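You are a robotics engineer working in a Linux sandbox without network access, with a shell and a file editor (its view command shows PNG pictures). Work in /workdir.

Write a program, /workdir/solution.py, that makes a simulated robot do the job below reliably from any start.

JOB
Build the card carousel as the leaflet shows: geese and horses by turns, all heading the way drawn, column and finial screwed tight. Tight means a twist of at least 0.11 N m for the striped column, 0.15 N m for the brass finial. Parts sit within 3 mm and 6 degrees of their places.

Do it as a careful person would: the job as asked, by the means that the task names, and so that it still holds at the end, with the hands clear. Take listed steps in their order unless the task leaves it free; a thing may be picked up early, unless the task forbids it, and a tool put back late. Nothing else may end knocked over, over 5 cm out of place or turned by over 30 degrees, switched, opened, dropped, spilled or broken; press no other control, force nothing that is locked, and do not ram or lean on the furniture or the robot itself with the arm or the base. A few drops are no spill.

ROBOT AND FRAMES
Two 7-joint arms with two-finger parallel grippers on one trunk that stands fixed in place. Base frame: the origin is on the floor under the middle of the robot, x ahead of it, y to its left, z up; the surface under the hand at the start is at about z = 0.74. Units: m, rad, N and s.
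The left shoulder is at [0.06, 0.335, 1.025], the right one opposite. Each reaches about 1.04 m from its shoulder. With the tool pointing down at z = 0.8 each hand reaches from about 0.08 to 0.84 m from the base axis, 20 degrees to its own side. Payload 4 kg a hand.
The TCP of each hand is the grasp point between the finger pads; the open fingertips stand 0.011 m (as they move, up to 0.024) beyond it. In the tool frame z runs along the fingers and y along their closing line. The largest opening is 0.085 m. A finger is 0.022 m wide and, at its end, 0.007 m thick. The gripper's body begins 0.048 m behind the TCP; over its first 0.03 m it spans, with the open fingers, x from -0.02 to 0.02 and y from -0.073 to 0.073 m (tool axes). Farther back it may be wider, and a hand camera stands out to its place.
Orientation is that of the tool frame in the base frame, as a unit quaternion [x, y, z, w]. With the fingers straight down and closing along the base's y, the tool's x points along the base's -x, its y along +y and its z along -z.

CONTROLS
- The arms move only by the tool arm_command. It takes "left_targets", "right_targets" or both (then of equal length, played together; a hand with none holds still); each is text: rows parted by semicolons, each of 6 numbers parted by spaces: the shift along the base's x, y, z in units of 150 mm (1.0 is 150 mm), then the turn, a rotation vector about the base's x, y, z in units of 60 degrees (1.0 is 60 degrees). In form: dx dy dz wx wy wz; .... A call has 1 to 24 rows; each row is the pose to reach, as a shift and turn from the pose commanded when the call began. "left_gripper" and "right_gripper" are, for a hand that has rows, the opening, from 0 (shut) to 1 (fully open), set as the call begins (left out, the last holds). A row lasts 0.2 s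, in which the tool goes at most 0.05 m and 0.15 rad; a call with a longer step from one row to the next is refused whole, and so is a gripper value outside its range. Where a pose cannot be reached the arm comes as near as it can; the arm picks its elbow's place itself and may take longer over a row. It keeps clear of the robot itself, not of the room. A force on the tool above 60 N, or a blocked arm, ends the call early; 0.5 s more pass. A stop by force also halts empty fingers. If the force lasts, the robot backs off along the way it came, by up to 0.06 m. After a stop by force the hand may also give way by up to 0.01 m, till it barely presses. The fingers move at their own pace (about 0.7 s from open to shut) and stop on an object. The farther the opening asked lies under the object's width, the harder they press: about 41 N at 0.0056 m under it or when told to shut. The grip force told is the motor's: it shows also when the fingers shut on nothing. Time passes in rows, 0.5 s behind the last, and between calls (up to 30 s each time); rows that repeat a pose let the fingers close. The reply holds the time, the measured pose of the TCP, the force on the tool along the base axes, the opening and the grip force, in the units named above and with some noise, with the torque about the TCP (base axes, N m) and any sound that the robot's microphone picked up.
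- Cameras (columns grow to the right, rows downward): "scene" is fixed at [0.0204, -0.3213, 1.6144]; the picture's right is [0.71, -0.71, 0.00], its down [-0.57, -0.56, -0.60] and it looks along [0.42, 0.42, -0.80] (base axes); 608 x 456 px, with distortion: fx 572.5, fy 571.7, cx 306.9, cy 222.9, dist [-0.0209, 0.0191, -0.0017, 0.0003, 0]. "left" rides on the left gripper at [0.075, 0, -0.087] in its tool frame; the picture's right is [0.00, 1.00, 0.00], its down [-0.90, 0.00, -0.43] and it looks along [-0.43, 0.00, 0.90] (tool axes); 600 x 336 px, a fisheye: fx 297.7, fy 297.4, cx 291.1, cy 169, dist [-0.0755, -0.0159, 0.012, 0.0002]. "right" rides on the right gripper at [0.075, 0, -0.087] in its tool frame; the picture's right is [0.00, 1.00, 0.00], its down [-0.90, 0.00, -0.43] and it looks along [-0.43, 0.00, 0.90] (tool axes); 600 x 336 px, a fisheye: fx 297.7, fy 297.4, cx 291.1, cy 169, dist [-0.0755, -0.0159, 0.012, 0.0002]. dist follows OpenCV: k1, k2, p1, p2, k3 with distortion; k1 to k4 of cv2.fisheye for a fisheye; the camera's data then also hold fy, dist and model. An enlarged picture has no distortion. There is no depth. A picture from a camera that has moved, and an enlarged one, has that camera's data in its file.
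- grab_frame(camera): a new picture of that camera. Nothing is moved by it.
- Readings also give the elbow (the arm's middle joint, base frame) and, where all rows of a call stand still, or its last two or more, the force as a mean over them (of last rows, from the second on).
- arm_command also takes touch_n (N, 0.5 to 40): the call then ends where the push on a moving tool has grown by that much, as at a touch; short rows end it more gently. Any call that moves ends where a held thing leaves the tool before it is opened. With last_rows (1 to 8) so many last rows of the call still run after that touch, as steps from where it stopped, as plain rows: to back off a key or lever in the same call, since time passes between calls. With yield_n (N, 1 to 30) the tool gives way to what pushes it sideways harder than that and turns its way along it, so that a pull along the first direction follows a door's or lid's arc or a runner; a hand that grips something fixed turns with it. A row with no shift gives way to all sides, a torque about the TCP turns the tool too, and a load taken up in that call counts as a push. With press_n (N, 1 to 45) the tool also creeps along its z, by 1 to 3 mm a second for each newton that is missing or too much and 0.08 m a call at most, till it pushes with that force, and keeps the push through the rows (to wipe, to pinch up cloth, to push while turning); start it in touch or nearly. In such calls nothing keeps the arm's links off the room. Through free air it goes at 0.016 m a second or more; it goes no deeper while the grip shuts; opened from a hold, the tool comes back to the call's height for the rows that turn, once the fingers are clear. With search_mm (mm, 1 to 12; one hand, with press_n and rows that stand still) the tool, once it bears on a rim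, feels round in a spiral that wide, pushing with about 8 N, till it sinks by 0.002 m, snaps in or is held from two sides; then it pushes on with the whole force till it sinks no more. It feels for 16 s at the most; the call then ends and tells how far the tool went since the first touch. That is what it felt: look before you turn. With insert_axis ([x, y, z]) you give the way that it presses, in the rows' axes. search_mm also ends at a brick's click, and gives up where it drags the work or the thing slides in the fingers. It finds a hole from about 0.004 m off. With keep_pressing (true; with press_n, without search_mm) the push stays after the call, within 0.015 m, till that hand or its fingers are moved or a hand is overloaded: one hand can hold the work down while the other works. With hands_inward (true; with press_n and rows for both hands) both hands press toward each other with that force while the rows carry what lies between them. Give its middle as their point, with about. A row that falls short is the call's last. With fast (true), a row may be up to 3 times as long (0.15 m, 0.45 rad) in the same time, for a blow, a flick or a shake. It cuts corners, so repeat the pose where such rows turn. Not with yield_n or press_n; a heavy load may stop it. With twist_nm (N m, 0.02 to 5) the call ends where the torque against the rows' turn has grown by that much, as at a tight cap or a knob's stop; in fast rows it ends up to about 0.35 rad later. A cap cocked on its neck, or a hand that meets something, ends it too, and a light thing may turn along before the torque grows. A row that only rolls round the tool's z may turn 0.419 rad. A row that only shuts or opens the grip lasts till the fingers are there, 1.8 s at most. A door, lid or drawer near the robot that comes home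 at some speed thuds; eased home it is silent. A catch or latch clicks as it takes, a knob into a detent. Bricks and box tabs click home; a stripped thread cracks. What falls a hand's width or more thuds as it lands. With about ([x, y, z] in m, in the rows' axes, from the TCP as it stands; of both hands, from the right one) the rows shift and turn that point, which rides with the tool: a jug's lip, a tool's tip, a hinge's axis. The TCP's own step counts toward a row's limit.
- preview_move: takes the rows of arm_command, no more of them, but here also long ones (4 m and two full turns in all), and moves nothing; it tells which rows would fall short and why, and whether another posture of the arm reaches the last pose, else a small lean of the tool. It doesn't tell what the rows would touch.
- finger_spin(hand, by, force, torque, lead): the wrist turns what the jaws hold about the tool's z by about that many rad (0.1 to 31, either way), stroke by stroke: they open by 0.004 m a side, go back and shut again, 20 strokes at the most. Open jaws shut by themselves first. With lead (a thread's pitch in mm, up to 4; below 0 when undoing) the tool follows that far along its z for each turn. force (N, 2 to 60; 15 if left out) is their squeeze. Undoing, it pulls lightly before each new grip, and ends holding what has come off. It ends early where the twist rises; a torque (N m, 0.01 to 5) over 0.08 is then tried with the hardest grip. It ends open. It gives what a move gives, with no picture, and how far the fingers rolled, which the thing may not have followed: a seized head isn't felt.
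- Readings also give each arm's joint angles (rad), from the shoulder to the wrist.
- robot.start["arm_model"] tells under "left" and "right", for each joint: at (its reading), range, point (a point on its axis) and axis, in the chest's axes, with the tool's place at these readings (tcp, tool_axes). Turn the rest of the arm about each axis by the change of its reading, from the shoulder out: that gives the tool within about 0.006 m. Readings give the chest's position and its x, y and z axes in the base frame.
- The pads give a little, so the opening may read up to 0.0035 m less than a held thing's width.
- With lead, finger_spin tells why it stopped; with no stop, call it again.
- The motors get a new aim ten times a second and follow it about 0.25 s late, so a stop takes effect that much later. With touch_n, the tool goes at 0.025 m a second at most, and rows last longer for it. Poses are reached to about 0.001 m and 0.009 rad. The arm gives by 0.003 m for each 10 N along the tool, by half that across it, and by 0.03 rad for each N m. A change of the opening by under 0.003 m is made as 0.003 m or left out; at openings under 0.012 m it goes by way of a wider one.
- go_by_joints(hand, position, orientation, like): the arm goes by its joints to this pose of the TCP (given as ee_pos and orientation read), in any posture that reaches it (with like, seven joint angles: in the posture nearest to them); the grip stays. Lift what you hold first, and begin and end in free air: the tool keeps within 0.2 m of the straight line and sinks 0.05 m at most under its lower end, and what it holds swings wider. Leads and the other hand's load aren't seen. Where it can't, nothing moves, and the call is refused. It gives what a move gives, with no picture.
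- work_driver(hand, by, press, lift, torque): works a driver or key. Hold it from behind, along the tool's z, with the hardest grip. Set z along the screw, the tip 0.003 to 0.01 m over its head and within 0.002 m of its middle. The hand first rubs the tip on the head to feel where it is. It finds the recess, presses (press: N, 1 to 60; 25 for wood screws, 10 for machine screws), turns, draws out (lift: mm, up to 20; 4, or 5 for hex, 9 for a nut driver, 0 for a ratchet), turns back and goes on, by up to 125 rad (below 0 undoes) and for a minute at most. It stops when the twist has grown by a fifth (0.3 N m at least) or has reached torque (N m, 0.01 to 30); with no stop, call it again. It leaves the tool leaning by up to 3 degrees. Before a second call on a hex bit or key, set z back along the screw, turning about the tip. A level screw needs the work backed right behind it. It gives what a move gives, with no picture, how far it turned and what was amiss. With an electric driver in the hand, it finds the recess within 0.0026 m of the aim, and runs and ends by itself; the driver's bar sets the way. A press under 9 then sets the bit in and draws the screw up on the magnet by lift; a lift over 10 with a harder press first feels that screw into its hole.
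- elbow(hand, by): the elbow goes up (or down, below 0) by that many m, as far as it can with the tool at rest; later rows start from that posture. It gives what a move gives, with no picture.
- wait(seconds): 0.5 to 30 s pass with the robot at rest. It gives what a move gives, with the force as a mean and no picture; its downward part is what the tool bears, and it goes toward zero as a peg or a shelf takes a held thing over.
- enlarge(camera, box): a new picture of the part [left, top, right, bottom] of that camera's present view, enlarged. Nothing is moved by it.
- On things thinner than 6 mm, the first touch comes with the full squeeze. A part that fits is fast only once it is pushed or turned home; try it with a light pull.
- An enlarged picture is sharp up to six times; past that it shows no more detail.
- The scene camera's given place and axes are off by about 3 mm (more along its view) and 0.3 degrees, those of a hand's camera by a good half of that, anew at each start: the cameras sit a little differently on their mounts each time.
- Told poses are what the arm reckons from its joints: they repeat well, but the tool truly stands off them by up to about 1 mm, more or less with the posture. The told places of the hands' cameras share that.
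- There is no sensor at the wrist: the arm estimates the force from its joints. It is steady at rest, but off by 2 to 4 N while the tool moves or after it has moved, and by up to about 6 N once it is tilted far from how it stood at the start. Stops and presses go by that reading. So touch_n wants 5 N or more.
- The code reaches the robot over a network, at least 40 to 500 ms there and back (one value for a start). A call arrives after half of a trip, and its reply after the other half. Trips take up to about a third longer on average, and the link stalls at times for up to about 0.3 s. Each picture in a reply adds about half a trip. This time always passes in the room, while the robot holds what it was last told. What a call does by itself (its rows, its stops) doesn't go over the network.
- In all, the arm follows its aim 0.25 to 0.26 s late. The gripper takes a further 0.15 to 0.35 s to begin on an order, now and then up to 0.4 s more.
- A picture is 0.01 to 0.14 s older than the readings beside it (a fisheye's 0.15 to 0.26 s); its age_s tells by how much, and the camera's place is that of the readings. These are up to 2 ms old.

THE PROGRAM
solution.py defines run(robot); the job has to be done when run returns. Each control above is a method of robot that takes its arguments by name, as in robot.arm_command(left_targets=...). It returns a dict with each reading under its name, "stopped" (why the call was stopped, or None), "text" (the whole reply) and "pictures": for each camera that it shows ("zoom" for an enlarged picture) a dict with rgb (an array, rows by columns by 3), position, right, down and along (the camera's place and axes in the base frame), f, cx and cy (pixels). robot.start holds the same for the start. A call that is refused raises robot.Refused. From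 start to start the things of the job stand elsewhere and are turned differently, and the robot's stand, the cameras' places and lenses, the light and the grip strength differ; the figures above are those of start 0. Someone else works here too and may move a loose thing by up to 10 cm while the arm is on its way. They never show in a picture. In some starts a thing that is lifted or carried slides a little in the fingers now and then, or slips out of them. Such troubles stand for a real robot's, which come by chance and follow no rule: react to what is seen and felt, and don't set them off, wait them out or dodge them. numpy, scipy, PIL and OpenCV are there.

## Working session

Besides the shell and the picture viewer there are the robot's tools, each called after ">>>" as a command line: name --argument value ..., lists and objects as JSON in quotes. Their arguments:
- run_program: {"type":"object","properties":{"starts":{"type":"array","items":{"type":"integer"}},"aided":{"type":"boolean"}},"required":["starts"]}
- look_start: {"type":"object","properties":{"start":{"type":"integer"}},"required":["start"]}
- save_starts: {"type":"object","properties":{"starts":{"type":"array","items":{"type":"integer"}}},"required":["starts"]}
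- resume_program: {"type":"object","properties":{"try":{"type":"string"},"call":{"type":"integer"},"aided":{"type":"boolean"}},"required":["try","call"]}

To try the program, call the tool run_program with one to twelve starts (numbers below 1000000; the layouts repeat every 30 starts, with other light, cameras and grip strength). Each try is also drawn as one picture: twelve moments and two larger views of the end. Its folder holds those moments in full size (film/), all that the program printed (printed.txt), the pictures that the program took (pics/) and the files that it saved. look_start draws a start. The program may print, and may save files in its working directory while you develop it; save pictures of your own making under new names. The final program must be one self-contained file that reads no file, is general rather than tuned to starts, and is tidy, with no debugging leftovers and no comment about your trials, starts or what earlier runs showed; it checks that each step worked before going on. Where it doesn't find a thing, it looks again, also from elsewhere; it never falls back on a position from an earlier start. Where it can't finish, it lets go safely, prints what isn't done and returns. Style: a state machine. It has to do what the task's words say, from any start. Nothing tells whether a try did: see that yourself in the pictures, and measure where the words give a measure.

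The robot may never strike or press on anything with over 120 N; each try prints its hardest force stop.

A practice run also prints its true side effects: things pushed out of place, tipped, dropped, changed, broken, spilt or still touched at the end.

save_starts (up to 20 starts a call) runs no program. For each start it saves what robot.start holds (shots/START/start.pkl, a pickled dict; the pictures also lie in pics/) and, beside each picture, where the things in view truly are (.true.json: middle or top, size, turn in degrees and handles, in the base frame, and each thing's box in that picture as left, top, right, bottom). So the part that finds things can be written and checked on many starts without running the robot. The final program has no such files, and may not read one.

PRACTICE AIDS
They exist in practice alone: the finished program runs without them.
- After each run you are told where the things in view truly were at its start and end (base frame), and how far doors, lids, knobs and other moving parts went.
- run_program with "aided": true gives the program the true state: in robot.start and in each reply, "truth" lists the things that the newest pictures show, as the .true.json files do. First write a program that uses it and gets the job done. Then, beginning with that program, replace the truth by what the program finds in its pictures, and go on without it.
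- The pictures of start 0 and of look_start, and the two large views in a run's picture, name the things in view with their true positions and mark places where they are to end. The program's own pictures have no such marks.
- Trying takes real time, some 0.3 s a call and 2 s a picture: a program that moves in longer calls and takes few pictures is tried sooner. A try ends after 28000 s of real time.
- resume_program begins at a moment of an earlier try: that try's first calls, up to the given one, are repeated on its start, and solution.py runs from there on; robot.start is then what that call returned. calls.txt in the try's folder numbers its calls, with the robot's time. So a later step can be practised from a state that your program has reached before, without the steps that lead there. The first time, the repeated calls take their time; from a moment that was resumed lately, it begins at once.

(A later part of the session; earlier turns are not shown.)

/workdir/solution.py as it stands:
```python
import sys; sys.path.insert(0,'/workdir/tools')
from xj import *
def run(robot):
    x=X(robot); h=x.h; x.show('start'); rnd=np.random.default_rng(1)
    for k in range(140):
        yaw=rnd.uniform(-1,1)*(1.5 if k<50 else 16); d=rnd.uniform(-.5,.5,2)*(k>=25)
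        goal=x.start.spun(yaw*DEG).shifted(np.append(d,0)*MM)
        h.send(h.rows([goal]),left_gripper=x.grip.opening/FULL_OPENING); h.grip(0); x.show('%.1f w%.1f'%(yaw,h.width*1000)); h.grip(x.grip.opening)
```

View /workdir/out/m.jpg

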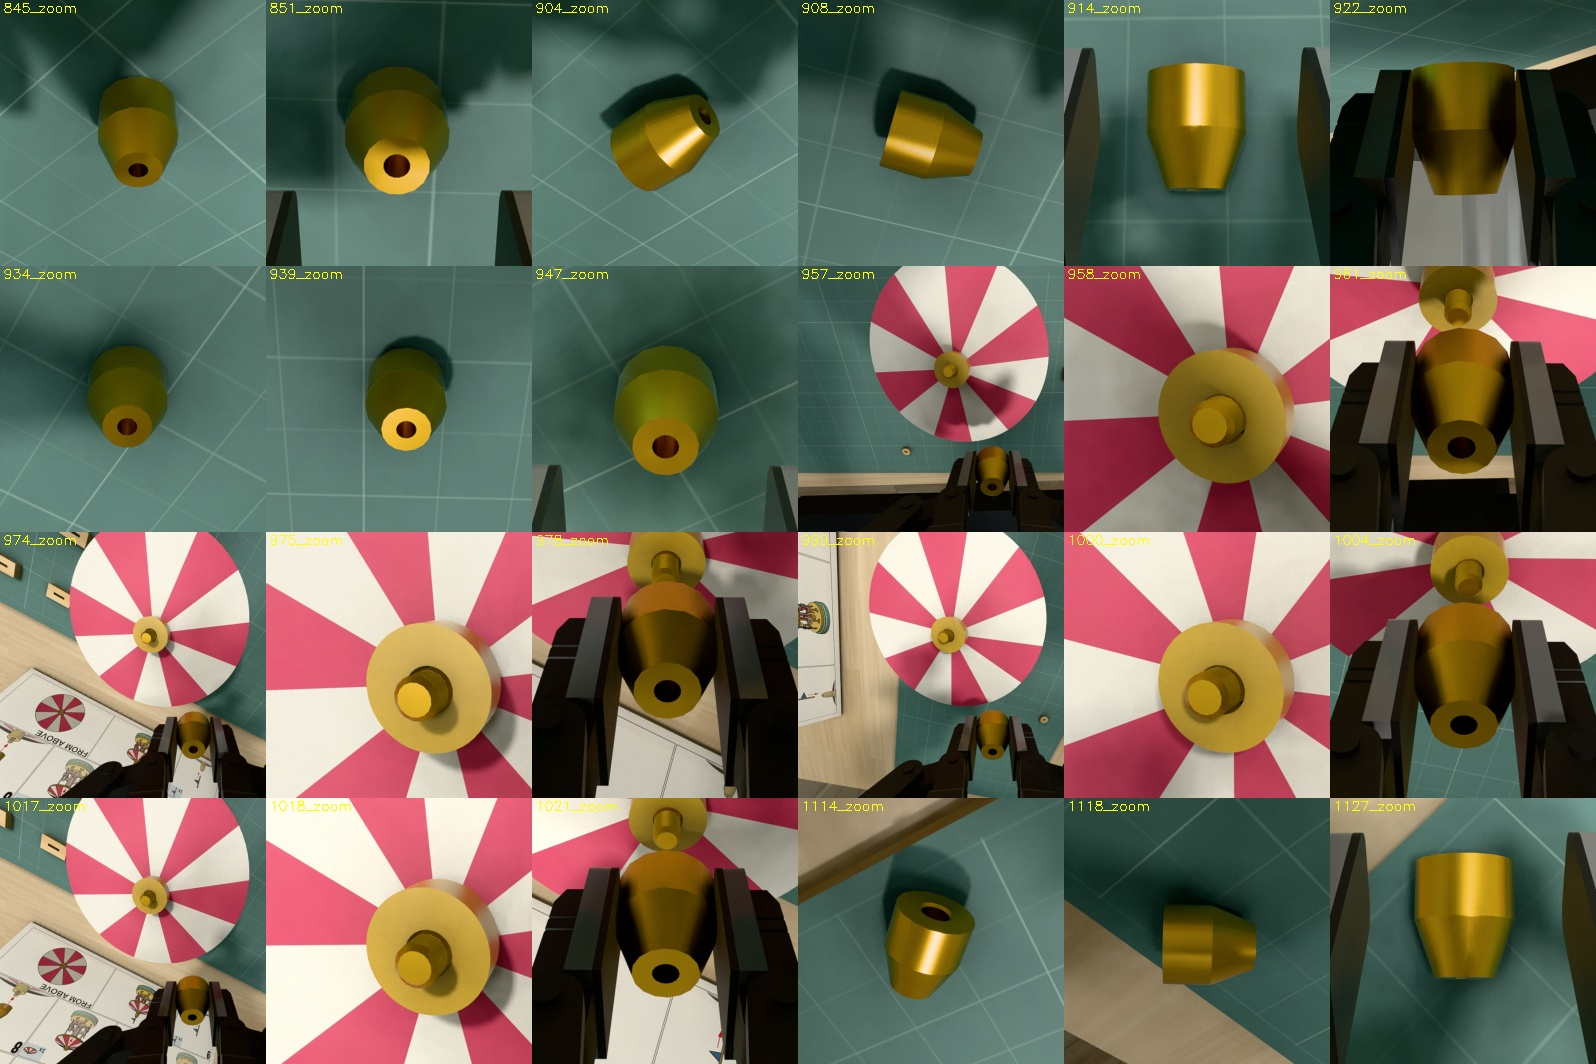

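```bash
cd /workdir && cat src/*.py > solution.py && wc -l src/*.py && cat src/50_job.py
```

```text
   193 src/00_head.py
   266 src/10_vision.py
   130 src/15_survey.py
   121 src/20_shapes.py
   250 src/25_kinds.py
   229 src/30_hand.py
   279 src/35_room.py
   231 src/40_plan.py
   201 src/45_eyes.py
   384 src/50_job.py
  2284 total


# ---------------------------------------------------------------- the job

class State(Enum):
    SURVEY = auto()
    CALIBRATE = auto()
    FIND = auto()
    PICK = auto()
    RELAY = auto()
    MOUNT = auto()
    SCREW = auto()
    CHECK = auto()
    STRAIGHTEN = auto()
    TURN_DECK = auto()
    REVIEW = auto()
    RECOVER = auto()
    FINISH = auto()
    DONE = auto()


PROBES = millimetres((0, 0, 0), (0, 0, 0), (1.8, 0, 0), (-1.8, 0, 0),  # where to aim at a seat, miss after miss
                     (0, 1.3, 0), (0, -1.3, 0), (3.5, 0, 0), (-3.5, 0, 0))
STROKE, SHORT_STROKE, SNUG, PRESS = 180 * DEG, 24 * DEG, 8 * DEG, 4.0
TROUBLES_PER_STEP, RELAYS_PER_STEP, STRAIGHTENINGS_PER_PART, STROKES_PER_PART = 10, 10, 3, 40


class Job:
    def __init__(self, robot):
        self.link = Link(robot)
        self.hands = [Hand(self.link, side) for side in ("left", "right")]
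        self.room = Room()
        self.pilot = Pilot(self.hands, self.room)
        self.planner = Planner(self.pilot)
        self.eyes = Eyes(self.planner)
        self.calibrated = self.reviewed = False
        self.part = None  # the part of this step, once it is chosen
        self.troubles, self.relays, self.misses, self.straightenings = Counter(), Counter(), Counter(), Counter()
        self.state = State.SURVEY

    @property
    def step(self):
        return len(STEPS) - len(self.room.to_do())

    def run(self):
        while self.state is not State.DONE:
            self.planner.doubt = 0.04 * self.troubles[self.step]
            try:
                self.state = getattr(self, self.state.name.lower())()
            except Trouble as trouble:
                print(f"{self.state.name}: {trouble}")
                self.troubles[self.step] += 1
                self.state = State.RECOVER if self.troubles[self.step] < TROUBLES_PER_STEP else State.FINISH

    def pending(self):
        """The state in which the job goes on."""
        if not self.calibrated:
            return State.CALIBRATE
        if self.room.load:
            return State.RELAY if self.room.load.taken_lying and not self.room.load.part.kind.foot else State.MOUNT
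        self.part = self.part or next((part for part in self.room.mounted() if not part.checked), None)
        if self.part and self.part.mounted:
            return State.SCREW if self.part.kind.twist and not self.part.tight else State.CHECK
        if not self.room.to_do():
            return State.FINISH
        return State.REVIEW if self.room.to_do()[0] is CANOPY and not self.reviewed else State.FIND

    # ------------------------------------------------------------ states

    def survey(self):
        """Looks over the whole table."""
        self.eyes.overlook()
        self.eyes.read_views(self.part)
        return self.pending()

    def calibrate(self):
        """Learns how each camera sits on its hand, and reads the survey anew with that."""
        for hand in self.hands:
            self.eyes.calibrate(hand)
        self.calibrated, self.room.mat, self.room.holders = True, None, []
        self.eyes.read_views(self.part)
        return State.FIND

    def find(self):
        """Takes a close look where the survey has spotted the next part, until it is found."""
        room = self.room
        if not self.part or not self.part.pose:
            self.part = min(room.loose(self.part.kind if self.part else room.to_do()[0]),
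                            key=lambda part: level_distance(part.pose.p, room.carousel.p) if part.pose else np.inf)
        part = self.part
        while part.pose and not self.eyes.examine(part):
            room.blanks.append(part.middle)
            part.pose = room.leads.pop(0) if room.leads else None
        if not part.pose:
            raise Trouble(f"the {part.kind.name} is not in sight")
        fell, room.leads, room.blanks, room.left_at = room.left_at is not None, [], [], None
        if fell and part.kind is CANOPY and level_distance(part.pose.p, room.carousel.p) > CANOPY_RADIUS:
            self.part = None
            return State.REVIEW
        return State.PICK

    def pick(self):
        """Takes the part with a grip that also suits its seat, or else a place on the way there."""
        part, kind, planner = self.part, self.part.kind, self.planner
        direct = (kind.foot or not part.lying) and planner.transfer(part, self.room.places(kind, part.lying))
        if not direct and kind in FIGURES and (not part.lying or self.relays[self.step] % 4):
            if planner.transfer(part, [(0.0, part.pose)]):
                return State.TURN_DECK
        plan = direct or planner.transfer(part, planner.way_stations(part))
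        if not plan:
            raise Trouble(f"no hand can get at the {kind.name}")
        _, hand, grip = plan
        self.reach_for(hand, part, grip)
        self.take_hold(hand, grip)
        load = self.room.load = Load(hand, part, grip, part.pose)
        closing = hand.pose.R[:, 1]
        load.place_at(part.pose.shifted(dot(hand.pose.p - part.middle, closing) * closing))
        if kind.foot and UPRIGHT < part.pose.lean < 10 * DEG:
            hand.move(load.pose().erect() @ load.grip.tool)  # or its foot would jam as it is drawn out
        on_axis_of_carousel = level_distance(part.pose.p, self.room.carousel.p) < 10 * MM
        self.rise(hand, (HOVER + (kind.mouth - part.pose.p[2] if on_axis_of_carousel else 0)) * EZ, 4 * MM)
        return State.MOUNT if direct else State.RELAY

    def relay(self):
        """Sets the part down so that the next grip is a better one."""
        load = self.room.load
        self.relays[self.step] += 1
        places = self.planner.way_stations(load.part) + [(5.0, load.source)]
        choice = self.planner.place(load.hand, load.part, load.grip, places)
        if not choice or self.relays[self.step] > RELAYS_PER_STEP:
            raise Trouble(f"the {load.part.kind.name} cannot be brought to its seat")
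        self.set_down(choice[1])
        return State.FIND

    def mount(self):
        """Puts the part in the hand onto the carousel."""
        room, load = self.room, self.room.load
        hand, part, kind = load.hand, load.part, load.part.kind
        choice = (self.planner.place(hand, part, load.grip, room.places(kind, load.taken_lying))
                  or self.planner.place(hand, part, load.grip, room.places(kind, True)))
        if not choice:
            return State.RELAY
        seat = room.carousel.inverse() @ choice[1]
        mouth, rest = (Pose(at_height(seat.p, z), seat.R) for z in (kind.mouth, kind.seat + kind.thread))
        self.eyes.sight(mouth)
        load.goal = room.carousel @ rest
        self.pilot.travel(hand, room.carousel @ mouth.shifted(HOVER * EZ) @ load.grip.tool)
        if kind.foot:
            self.eyes.measure_foot(mouth)
        else:
            self.eyes.measure_load()
        self.line_up(room.carousel @ mouth @ Pose(PROBES[self.misses[part] % len(PROBES)]))
        foot = self.lower_to(rest.p[2], lightly=bool(kind.foot))
        if foot.p[2] < (mouth.p[2] + rest.p[2]) / 2:
            if room.is_seat(kind, room.carousel @ rest):
                room.add_to_carousel(part, room.carousel @ rest)
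            else:
                part.pose = room.left_at = room.carousel @ rest
            self.let_go()
            return self.pending()
        on_rim = foot.p[2] < kind.mouth + 10 * MM
        if on_rim:
            load.place_at(Pose(at_height(foot.p, kind.mouth), foot.R))  # the rim tells the foot's true height
        self.rise(hand, HOVER * EZ, 4 * MM)
        self.misses[part] += 1
        if self.misses[part] % 4 == 0 or not on_rim:
            raise Trouble(f"the {kind.name} does not go into its seat")
        return State.MOUNT

    def screw(self):
        """Turns the part clockwise, stroke by stroke, until it is down its thread and feels tight.

        The twist is felt only roughly, so one sign of tightness is not trusted alone.
        """
        part, kind = self.part, self.part.kind
        choice = self.planner.turning([part], -STROKE - 2 * SNUG)
        if not choice:
            raise Trouble(f"no hand can turn the {kind.name}")
        _, hand, _, grip = choice
        self.reach_for(hand, part, grip)
        start, signs = part.pose @ grip.tool, deque([0], maxlen=4)
        for _ in range(STROKES_PER_PART):
            ahead = THREAD_TURNS - SHORT_STROKE / 2 - part.turned
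            turned, stopped, twist = self.stroke(hand, grip, np.clip(ahead, SHORT_STROKE, STROKE))
            part.turned += turned
            signs.append(stopped + (twist > kind.twist + 0.02) + (twist > 2 * kind.twist))
            if min(signs) >= 2 or (sum(signs) >= 3 and part.turned > THREAD_TURNS + kind.overrun):
                self.take_hold(hand, grip)
                hand.roll(-SNUG, 0.04)  # without the push, which relieves the thread
                hand.grip(grip.opening)
                part.pose, part.tight = Pose(at_height(self.room.carousel.p, kind.seat), part.pose.R), True
                self.clear_of(hand, part)
                return State.CHECK
            hand.roll(turned, 0.4)
            hand.move(start)
        raise Trouble(f"the {kind.name} does not get tight")

    def check(self):
        """Looks whether the part sits in its place."""
        part = self.part
        pose = self.eyes.inspect(part)
        if not pose or np.linalg.norm(pose.p - part.pose.p) > 2.5 * MM or pose.lean > 5.5 * DEG:
            if not part.tight:
                part.pose = self.room.left_at = pose or part.pose
                part.mounted = False
            raise Trouble(f"the {part.kind.name} does not sit in its place")
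        if part.kind in FIGURES and pose.lean > UPRIGHT and self.straightenings[part] < STRAIGHTENINGS_PER_PART:
            return State.STRAIGHTEN
        part.checked, self.part = True, None
        return self.pending()

    def straighten(self):
        """Pinches a figure that leans in its slot, which draws it upright."""
        self.straightenings[self.part] += 1
        self.lead_round([self.part], 0.0)
        return State.CHECK

    def turn_deck(self):
        """Turns the deck by one of its figures, to bring the free seats within reach."""
        self.relays[self.step] += 1
        to_the_robot = min((wrap(np.pi - bearing(place.p - self.room.carousel.p))
                            for _, place in self.room.places(self.part.kind, self.part.lying)), key=abs)
        angle = np.copysign(45 * DEG, to_the_robot)
        if self.relays[self.step] > RELAYS_PER_STEP or not self.lead_round(self.room.mounted(*FIGURES), angle):
            raise Trouble(f"no seat for the {self.part.kind.name} is within reach")
        return State.FIND

    def review(self):
        """Looks at all figures once more, before the canopy covers them."""
        for part in self.eyes.doubtful_figures():
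            part.checked = False
        self.reviewed = True
        return self.pending()

    def recover(self):
        """Frees the hands, and has everything looked at anew."""
        load = self.room.load
        if load and not load.hand.holds(load.grip):
            over_its_goal = load.goal and level_distance(load.pose().p, load.goal.p) < 15 * MM
            load.part.pose, self.room.left_at, self.room.load = None, load.goal if over_its_goal else load.pose(), None
        for hand in self.hands:
            hand.settle()
            if hand.pose.p[2] < 1.0:
                if not self.room.load_of(hand) and hand.reading("grasp_force") > 5:
                    hand.grip(hand.width + 12 * MM)
                hand.shift(min(0.1, 1.02 - hand.pose.p[2]) * way_out(hand.pose), 0.012)
                hand.settle()
        return State.SURVEY

    def finish(self):
        """Puts down what is still held, clears the hands and tells what is not done."""
        undone = [kind.name for kind in self.room.to_do()]
        letting_go = [self.recover, self.give_back, self.drop_gently] if undone else []
        for action in letting_go + [partial(self.pilot.park, hand) for hand in self.hands]:
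            try:
                action()
            except Trouble as trouble:
                print(f"FINISH: {trouble}")
        print("Not done: " + ", ".join(undone) if undone else "The carousel is built.")
        return State.DONE

    # ------------------------------------------------------------ handling

    @staticmethod
    def rise(hand, by, step):
        stopped = hand.shift(by, step)
        if stopped:
            raise Trouble(f"the {hand.side} hand was stopped on its way up: {stopped}")

    def clear_of(self, hand, part):
        self.rise(hand, over(hand.pose, hand.width, part.top).p - hand.pose.p, 0.012)

    def reach_for(self, hand, part, grip):
        """Brings the open fingers round the part, after a last look from above."""
        self.pilot.travel(hand, over(part.pose @ grip.tool, grip.opening, part.top), grip.opening)
        self.eyes.last_look(hand, part)
        self.descend(hand, part, grip)

    def descend(self, hand, part, grip):
        goal = part.pose @ grip.tool
        hand.move(over(goal, grip.opening, part.top, 6 * MM))
        if hand.shift(goal.p - hand.pose.p, 4 * MM, touch_n=10) and hand.pose.p[2] > goal.p[2] + 1.5 * MM:
            self.room.bumps.append(goal)
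            raise Trouble(f"the fingers met something on their way down to the {part.kind.name}")

    def take_hold(self, hand, grip):
        hand.grip(0.0)
        if not hand.holds(grip):
            raise Trouble(f"the fingers did not close on the {self.part.kind.name}")

    def lead_round(self, figures, angle):
        """Pinches one of these figures upright and leads it round by the angle; returns whether one was in reach."""
        choice = self.planner.turning(figures, angle)
        if choice:
            _, hand, figure, grip = choice
            grip = replace(grip, opening=grip.opening + 7 * MM)
            self.pilot.travel(hand, over(figure.pose @ grip.tool, grip.opening, figure.top), grip.opening)
            self.eyes.locate_carousel(hand)
            self.descend(hand, figure, grip)
            self.take_hold(hand, grip)
            if angle:
                hand.roll(angle, 0.04, about=at_height(self.room.carousel.p - hand.pose.p, 0).tolist())
                self.room.move_carousel(self.room.carousel.spun(angle))
            hand.grip(grip.opening)
            self.clear_of(hand, figure)
        return bool(choice)

    def line_up(self, mouth):
        """Brings the load's foot down to just above this pose, correcting its way as it goes."""
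        load = self.room.load
        for _ in range(7):
            foot = load.pose(load.hand.glance().tool)
            off, height = at_height(mouth.p - foot.p, 0), foot.p[2] - mouth.p[2]
            if height < 4.5 * MM and np.linalg.norm(off) < 0.6 * MM:
                return
            askew = turn_vector(mouth.R @ foot.R.T)
            askew = askew if np.linalg.norm(askew) > 0.7 * DEG else np.zeros(3)
            move = off + ((2.5 if 4.5 * MM < height < 12 * MM else 8) * MM - height) * EZ
            row = np.append(move - np.cross(askew, foot.p - load.hand.pose.p), askew)
            if load.hand.send([row * k / 4 for k in (1, 2, 3, 4, 4)], touch_n=9):
                return

    def lower_to(self, z, lightly=False):
        """Lowers the load's foot to this height, or until it bears on something; returns the load's pose.

        Lightly, it ends a hair above that height: a push off the axis would rock the deck.
        """
        load, aim = self.room.load, z + (0.6 if lightly else -4) * MM
        for force in (6, 8):
            load.hand.shift((aim - load.pose().p[2]) * EZ, 1.3 * MM, touch_n=force)
            if not load.hand.holds(load.grip):
                raise Trouble(f"the {load.part.kind.name} has left the fingers")
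            if load.pose().p[2] < z + 2 * MM:
                break
        return load.pose()

    def stroke(self, hand, grip, angle):
        """Grips, turns clockwise and lets go; returns the turn, whether a twist stopped it, and the twist at its end.

        Pressing down keeps the base from turning along. A stop by twist turns the hand back a little,
        so a short slow turn follows it.
        """
        self.take_hold(hand, grip)
        yaw = hand.pose.yaw
        step, limit = (0.16, 0.35) if angle > SHORT_STROKE else (0.06, 0.25)
        stopped = bool(hand.roll(-angle, step, press_n=PRESS, twist_nm=limit))
        if stopped:
            hand.roll(-SNUG, 0.04, press_n=PRESS)
        loaded = hand.reading("ft_torque")[2]
        hand.grip(grip.opening)
        return wrap(yaw - hand.pose.yaw - angle / 2) + angle / 2, stopped, loaded - hand.reading("ft_torque")[2]

    def let_go(self):
        load, self.room.load = self.room.load, None
        load.hand.grip(load.grip.opening)
        self.clear_of(load.hand, load.part)

    def set_down(self, place):
        load = self.room.load
        self.pilot.travel(load.hand, place.shifted(HOVER * EZ) @ load.grip.tool)
        into_holder = load.part.kind.foot and not load.taken_lying
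        if not into_holder:
            self.eyes.measure_load()
        self.line_up(place.shifted((TAB_LENGTH if into_holder else 3 * MM) * EZ))
        self.lower_to(place.p[2])
        load.part.pose = self.room.left_at = place
        self.let_go()

    def give_back(self):
        if self.room.load:
            self.set_down(self.room.load.source)

    def drop_gently(self):
        """Lowers a load that could not be given back onto whatever is below it, and lets go."""
        load = self.room.load
        if load:
            load.hand.settle()
            load.hand.shift(-self.room.over_floor(load.pose().point(load.part.kind.surface)) * EZ, 4 * MM, touch_n=6)
            load.part.pose = load.pose()
            self.let_go()


def run(robot):
    Job(robot).run()
```

```bash
cd /workdir && cat src/40_plan.py
```

```text
# ---------------------------------------------------------------- plans

HOVER = 25 * MM


def cheapest(options, further_cost, confirm, tries=40):
    """Of options (cost, ...), the one whose cost plus its further cost is least and that is confirmed, or None.

    Further costs are worked out only as far as is needed, and so many options are put to the test at the most.
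    """
    heap = [(cost, k, False, option) for k, (cost, *option) in enumerate(options)]
    heapify(heap)
    while heap and heap[0][0] < np.inf and tries:
        cost, k, complete, option = heappop(heap)
        if not complete:
            heappush(heap, (cost + further_cost(*option), k, True, option))
        elif confirm(*option):
            return (cost, *option)
        tries -= complete
    return None


def tightness(gap, least, easy):
    """The cost of passing something at this distance."""
    return np.inf if gap < least else 2 * max(0.0, (easy - gap) / (easy - least)) ** 2


def detour(hand, pose):
    return 0.5 * np.linalg.norm(pose.p - hand.pose.p, axis=-1) + 0.04 * turn_between(pose, hand.pose)


def over(tool, opening, top, margin=HOVER):
    """The tool's pose drawn back from a thing with this top, till the fingers are above it by the margin."""
    lowest = tool.point(np.concatenate(finger_surfaces(opening)))[:, 2].min()
    return tool.shifted((top + margin - lowest) * way_out(tool))


class Pilot:
    """Moves the hands through free air, one at a time and with the other one out of the way."""

    def __init__(self, hands, room):
        self.hands, self.room = hands, room

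    def other(self, hand):
        return self.hands[hand is self.hands[0]]

    def bulk(self, hand):
        """Points on the hand and on what it holds, in the tool's axes."""
        points, load = hand_surface(round(hand.width, 3)), self.room.load_of(hand)
        return np.concatenate([points, load.pose(Pose()).point(load.part.kind.surface)]) if load else points

    def reaches(self, hand, pose, *onward):
        """Whether the arm gets to this pose, and from there straight to the onward ones."""
        self.park(self.other(hand))
        return any(hand.can_follow(hand.way(hand.pose, pose, straighten=share), *onward) for share in (0, 1))

    def travel(self, hand, goal, opening=None):
        self.park(self.other(hand))
        if opening and abs(hand.width - opening) > 2 * MM:
            hand.grip(opening)
        self.go(hand, goal)

    def park(self, hand):
        if np.linalg.norm(hand.pose.p - hand.rest.p) > 10 * MM:
            self.go(hand, hand.rest)

    def go(self, hand, goal):
        """Up, across and down to the goal, as low and as straight as is clear and within reach."""
        start, points = hand.pose, self.bulk(hand)
        if min(self.room.gap(goal.shifted(rise * EZ).point(points)) for rise in np.arange(0, 0.1, 0.015)) < 2 * MM:
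            raise Trouble(f"no room for the {hand.side} hand")
        aside = heading(bearing(goal.p - start.p) + np.pi / 2)
        bows = [(0.0, 0 * EZ, 0), (0.2, 0 * EZ, 1), (0.5, 0.08 * EZ, 1), (0.9, 0.16 * EZ, 1)]
        bows += [(0.2 + 4 * abs(k), k * aside, 0.5) for k in (-0.2, -0.1, 0.1, 0.2)]
        options = [(4 * rise + cost, *(Pose(at_height(p.p, max(p.p[2], min(start.p[2], goal.p[2]) + rise)), p.R)
                                       for p in (start, goal)), bow, straighten)
                   for rise in np.arange(0, 0.3, 0.02) for cost, bow, straighten in bows]

        def further_cost(*option):
            way = hand.way(*option)
            effort = hand.effort(way, 1.3).max()
            clear = effort < np.inf and all(
                pose.point(points)[:, 2].min() > MAT_Z + 10 * MM and self.room.gap(pose.point(points)) > 14 * MM
                for pose in [way[0]] + thinned(way, 0.02, 0.1))
            return 0.3 * effort if clear else np.inf

        choice = cheapest(options, further_cost, lambda *option: hand.can_follow(hand.way(*option), goal))
        if not choice:
            raise Trouble(f"no clear way for the {hand.side} hand")
        way = hand.way(*choice[1:])
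        if way.p[0, 2] > start.p[2] + 0.1 * MM:
            hand.move(way[0])
            way = hand.way(hand.pose, *choice[2:])
        hand.follow(way)
        if way.p[-1, 2] > goal.p[2] + 0.1 * MM:
            hand.move(goal)


class Planner:
    """Chooses hands, grips, places and viewpoints that the arms reach with room to spare."""

    def __init__(self, pilot):
        self.pilot, self.hands, self.room = pilot, pilot.hands, pilot.room
        self.random = np.random.default_rng(0)
        self.doubt = 0.0  # how readily the cheapest choice is passed over

    def choose(self, options, further_cost, confirm):
        return cheapest([(cost - self.doubt * self.random.gumbel(), *option) for cost, *option in options],
                        further_cost, confirm)

    def access(self, part, pose, grip):
        """The cost of bringing an open hand down to a part at this pose, and away again."""
        on_shaft = not part.kind.foot and level_distance(pose.p, self.room.carousel.p) < 10 * MM
        without = [part] + (self.room.mounted() if on_shaft else [])
        tool = pose @ grip.tool
        points = tool.point(hand_surface(grip.opening))
        if self.room.over_floor(points) < -0.3 * MM:
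            return np.inf
        gap = min(self.room.gap(points + rise * way_out(tool), without) for rise in (0, 0.015, 0.035, 0.06))
        bumps = sum(np.linalg.norm(tool.p - bump.p) < 6 * MM and turn_between(tool, bump) < 20 * DEG
                    for bump in self.room.bumps)
        return tightness(gap, 0.5 * MM, 14 * MM) + 2 * MM / (gap + 0.1 * MM) + 2 * bumps

    def place(self, hand, part, grip, places, previews=40):
        """The best of the places (cost, pose) for a part that is held like this, as (cost, pose)."""
        tools = Pose.stack([pose for _, pose in places]) @ grip.tool
        rise = np.clip(part.kind.mouth + 40 * MM - places[0][1].p[2], 0.1 if part.kind in FIGURES else 0.05, 0.1) * EZ
        effort = np.maximum(hand.effort(tools), hand.effort(tools.shifted(rise)))
        if part.kind.foot:
            effort[tools.R[:, 2, 2] > -np.cos(50 * DEG)] = np.inf  # the camera would be too low to see the seat

        def confirm(pose):
            return not previews or self.pilot.reaches(hand, pose.shifted(rise) @ grip.tool, pose @ grip.tool)

        return cheapest([(cost + e, pose) for (cost, pose), e in zip(places, effort)],
                        lambda pose: self.access(part, pose, grip), confirm, max(previews, 1))

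    def transfer(self, part, places):
        """The best way to take a part to one of the places, as (cost, hand, grip); None if there is none."""
        def further_cost(hand, grip):
            cost = self.access(part, part.pose, grip)
            place = cost < np.inf and self.place(hand, part, grip, places, previews=0)
            return cost + place[0] if place else np.inf

        def confirm(hand, grip):
            tool = part.pose @ grip.tool
            return (self.pilot.reaches(hand, over(tool, grip.opening, part.top, 2 * HOVER), tool)
                    and self.place(hand, part, grip, places, previews=3))

        choices = part.kind.lying_grips if part.lying else part.kind.grips
        if not places or not choices:
            return None
        tools, options = Pose.stack([part.pose @ grip.tool for grip in choices]), []
        for hand in self.hands:
            costs = np.maximum(hand.effort(tools), hand.effort(tools.shifted(0.08 * EZ))) + 0.3 * detour(hand, tools)
            options += [(cost + grip.dislike, hand, grip) for cost, grip in zip(costs, choices)]
        return self.choose(options, further_cost, confirm)

    def way_stations(self, part):
        """Places on the mat for a part that cannot go to its seat in one grip: upright, or else laid handily."""
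        kind = part.kind
        spots = [] if kind.foot else self.room.free_spots(part, kind.radius + 30 * MM)[:14]
        places = [(0.02 * k, Pose(spot).spun(yaw)) for k, spot in enumerate(spots) for yaw in degrees(0, 360, 20)]
        for spot in self.room.free_spots(part, kind.size + 20 * MM)[:12] if part.lying else []:
            for pose in kind.fallen(30 * DEG, (MAT_Z + 2 * MM,)):
                steep = Pose(spot, tool_axes(bearing(pose.R[:, 2]), -45 * DEG))
                cramped = tightness(self.room.gap(steep.point(hand_surface(20 * MM)), [part]), 4 * MM, 20 * MM)
                effort = min(hand.effort(steep) for hand in self.hands)
                places.append((2.5 + cramped + effort, pose.shifted(at_height(spot, 0))))
        return places

    def turning(self, parts, angle):
        """The best way to turn one of these mounted parts about the carousel's axis, as (cost, hand, part, grip)."""
        def poses(part, grip):
            tool = part.pose @ grip.tool
            arc = [tool.turned(a * EZ, self.room.carousel.p) for a in np.linspace(0, angle, 9)]
            return [over(tool, grip.opening, part.top)] + arc

        return self.choose([(grip.dislike + hand.effort(Pose.stack(poses(part, grip))).max(), hand, part, grip)
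                            for hand in self.hands for part in parts for grip in part.kind.grips
                            if part.kind.foot or not grip.dislike],
                           lambda hand, part, grip: self.access(part, part.pose, grip),
                           lambda hand, part, grip: self.pilot.reaches(hand, *poses(part, grip)))

    def viewpoint(self, hands, target, size, part=None, unlike=None, yaws=degrees(0, 360, 15), tilts=(-15, 0, 12, 25)):
        """The best hand and pose from which to look at the target point, as (cost, hand, pose).

        It suits the part, if one is given, and differs well from the view given as unlike.
        """
        def further_cost(hand, pose):
            sight_line = line((pose @ CAMERA).p, target, 24)[:-2, 0]
            hidden = 1.0 if part and self.room.gap(sight_line, [part]) < 8 * MM else 0.0
            return hidden + tightness(self.room.gap(pose.point(self.pilot.bulk(hand))), 15 * MM, 30 * MM)

        sight = CAMERA.R @ unit([0, -0.14, 1])
        poses = [Pose(target, tool_axes(yaw, tilt * DEG)) @ Pose(-CAMERA.p - (size + 0.16 + farther) * sight)
                 for yaw in yaws for tilt in tilts for farther in (0, 0.05)]
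        stacked = Pose.stack(poses)
        costs = 2 * np.linalg.norm(stacked.p - target, axis=1)
        if part:
            _, across, along = np.abs((stacked.R @ sight) @ part.pose.R).T
            costs += 6 * np.maximum(0, along - np.cos(28 * DEG)) ** 0.5
            if part.kind.period == 2 * np.pi:
                costs += (2 if unlike else 4) * np.maximum(0, 0.6 - across)
        if unlike:
            costs += 30 * np.maximum(0, (stacked.R @ sight) @ unit(target - unlike.eye) - np.cos(35 * DEG))
        return self.choose([(cost, hand, pose) for hand in hands
                            for cost, pose in zip(costs + hand.effort(stacked) + detour(hand, stacked), poses)],
                           further_cost, self.pilot.reaches)

    def sighting(self, axes, target):
        """A pose from which the target point is seen past the load, with these axes if that can be."""
        hand, points = self.room.load.hand, self.pilot.bulk(self.room.load.hand)
        ahead, aside = (0.03, 0.45) if self.room.load.part.kind.radius > 40 * MM else (-0.12, 0.25)
        poses = [Pose(target, axes).spun(yaw) @ Pose(-CAMERA.p - distance * sight) for yaw in degrees(-90, 91, 30)
                 for sight in unit([(ahead, aside, 1), (ahead, -aside, 1)])
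                 for distance in np.arange(0.13, 0.36, 0.015)]
        stacked = Pose.stack(poses)
        costs = (hand.effort(stacked) + 0.3 * detour(hand, stacked) + 1.5 * turn_between(stacked, Pose(R=axes))
                 + 8 * np.linalg.norm((stacked @ CAMERA).p - target, axis=1))
        return self.choose(zip(costs, poses),
                           lambda pose: tightness(self.room.gap(pose.point(points)), 18 * MM, 25 * MM),
                           lambda pose: self.pilot.reaches(hand, pose))

    def station(self, hand, camera, tilt):
        """A pose with the camera at this point, turned as nearly away from the robot as the arm likes."""
        options = [(0.15 * yaw ** 2, Pose(camera, tool_axes(np.pi + yaw, tilt)) @ Pose(-CAMERA.p))
                   for yaw in degrees(-60, 61, 15)]
        return cheapest(options, hand.effort, lambda pose: self.pilot.reaches(hand, pose))
```

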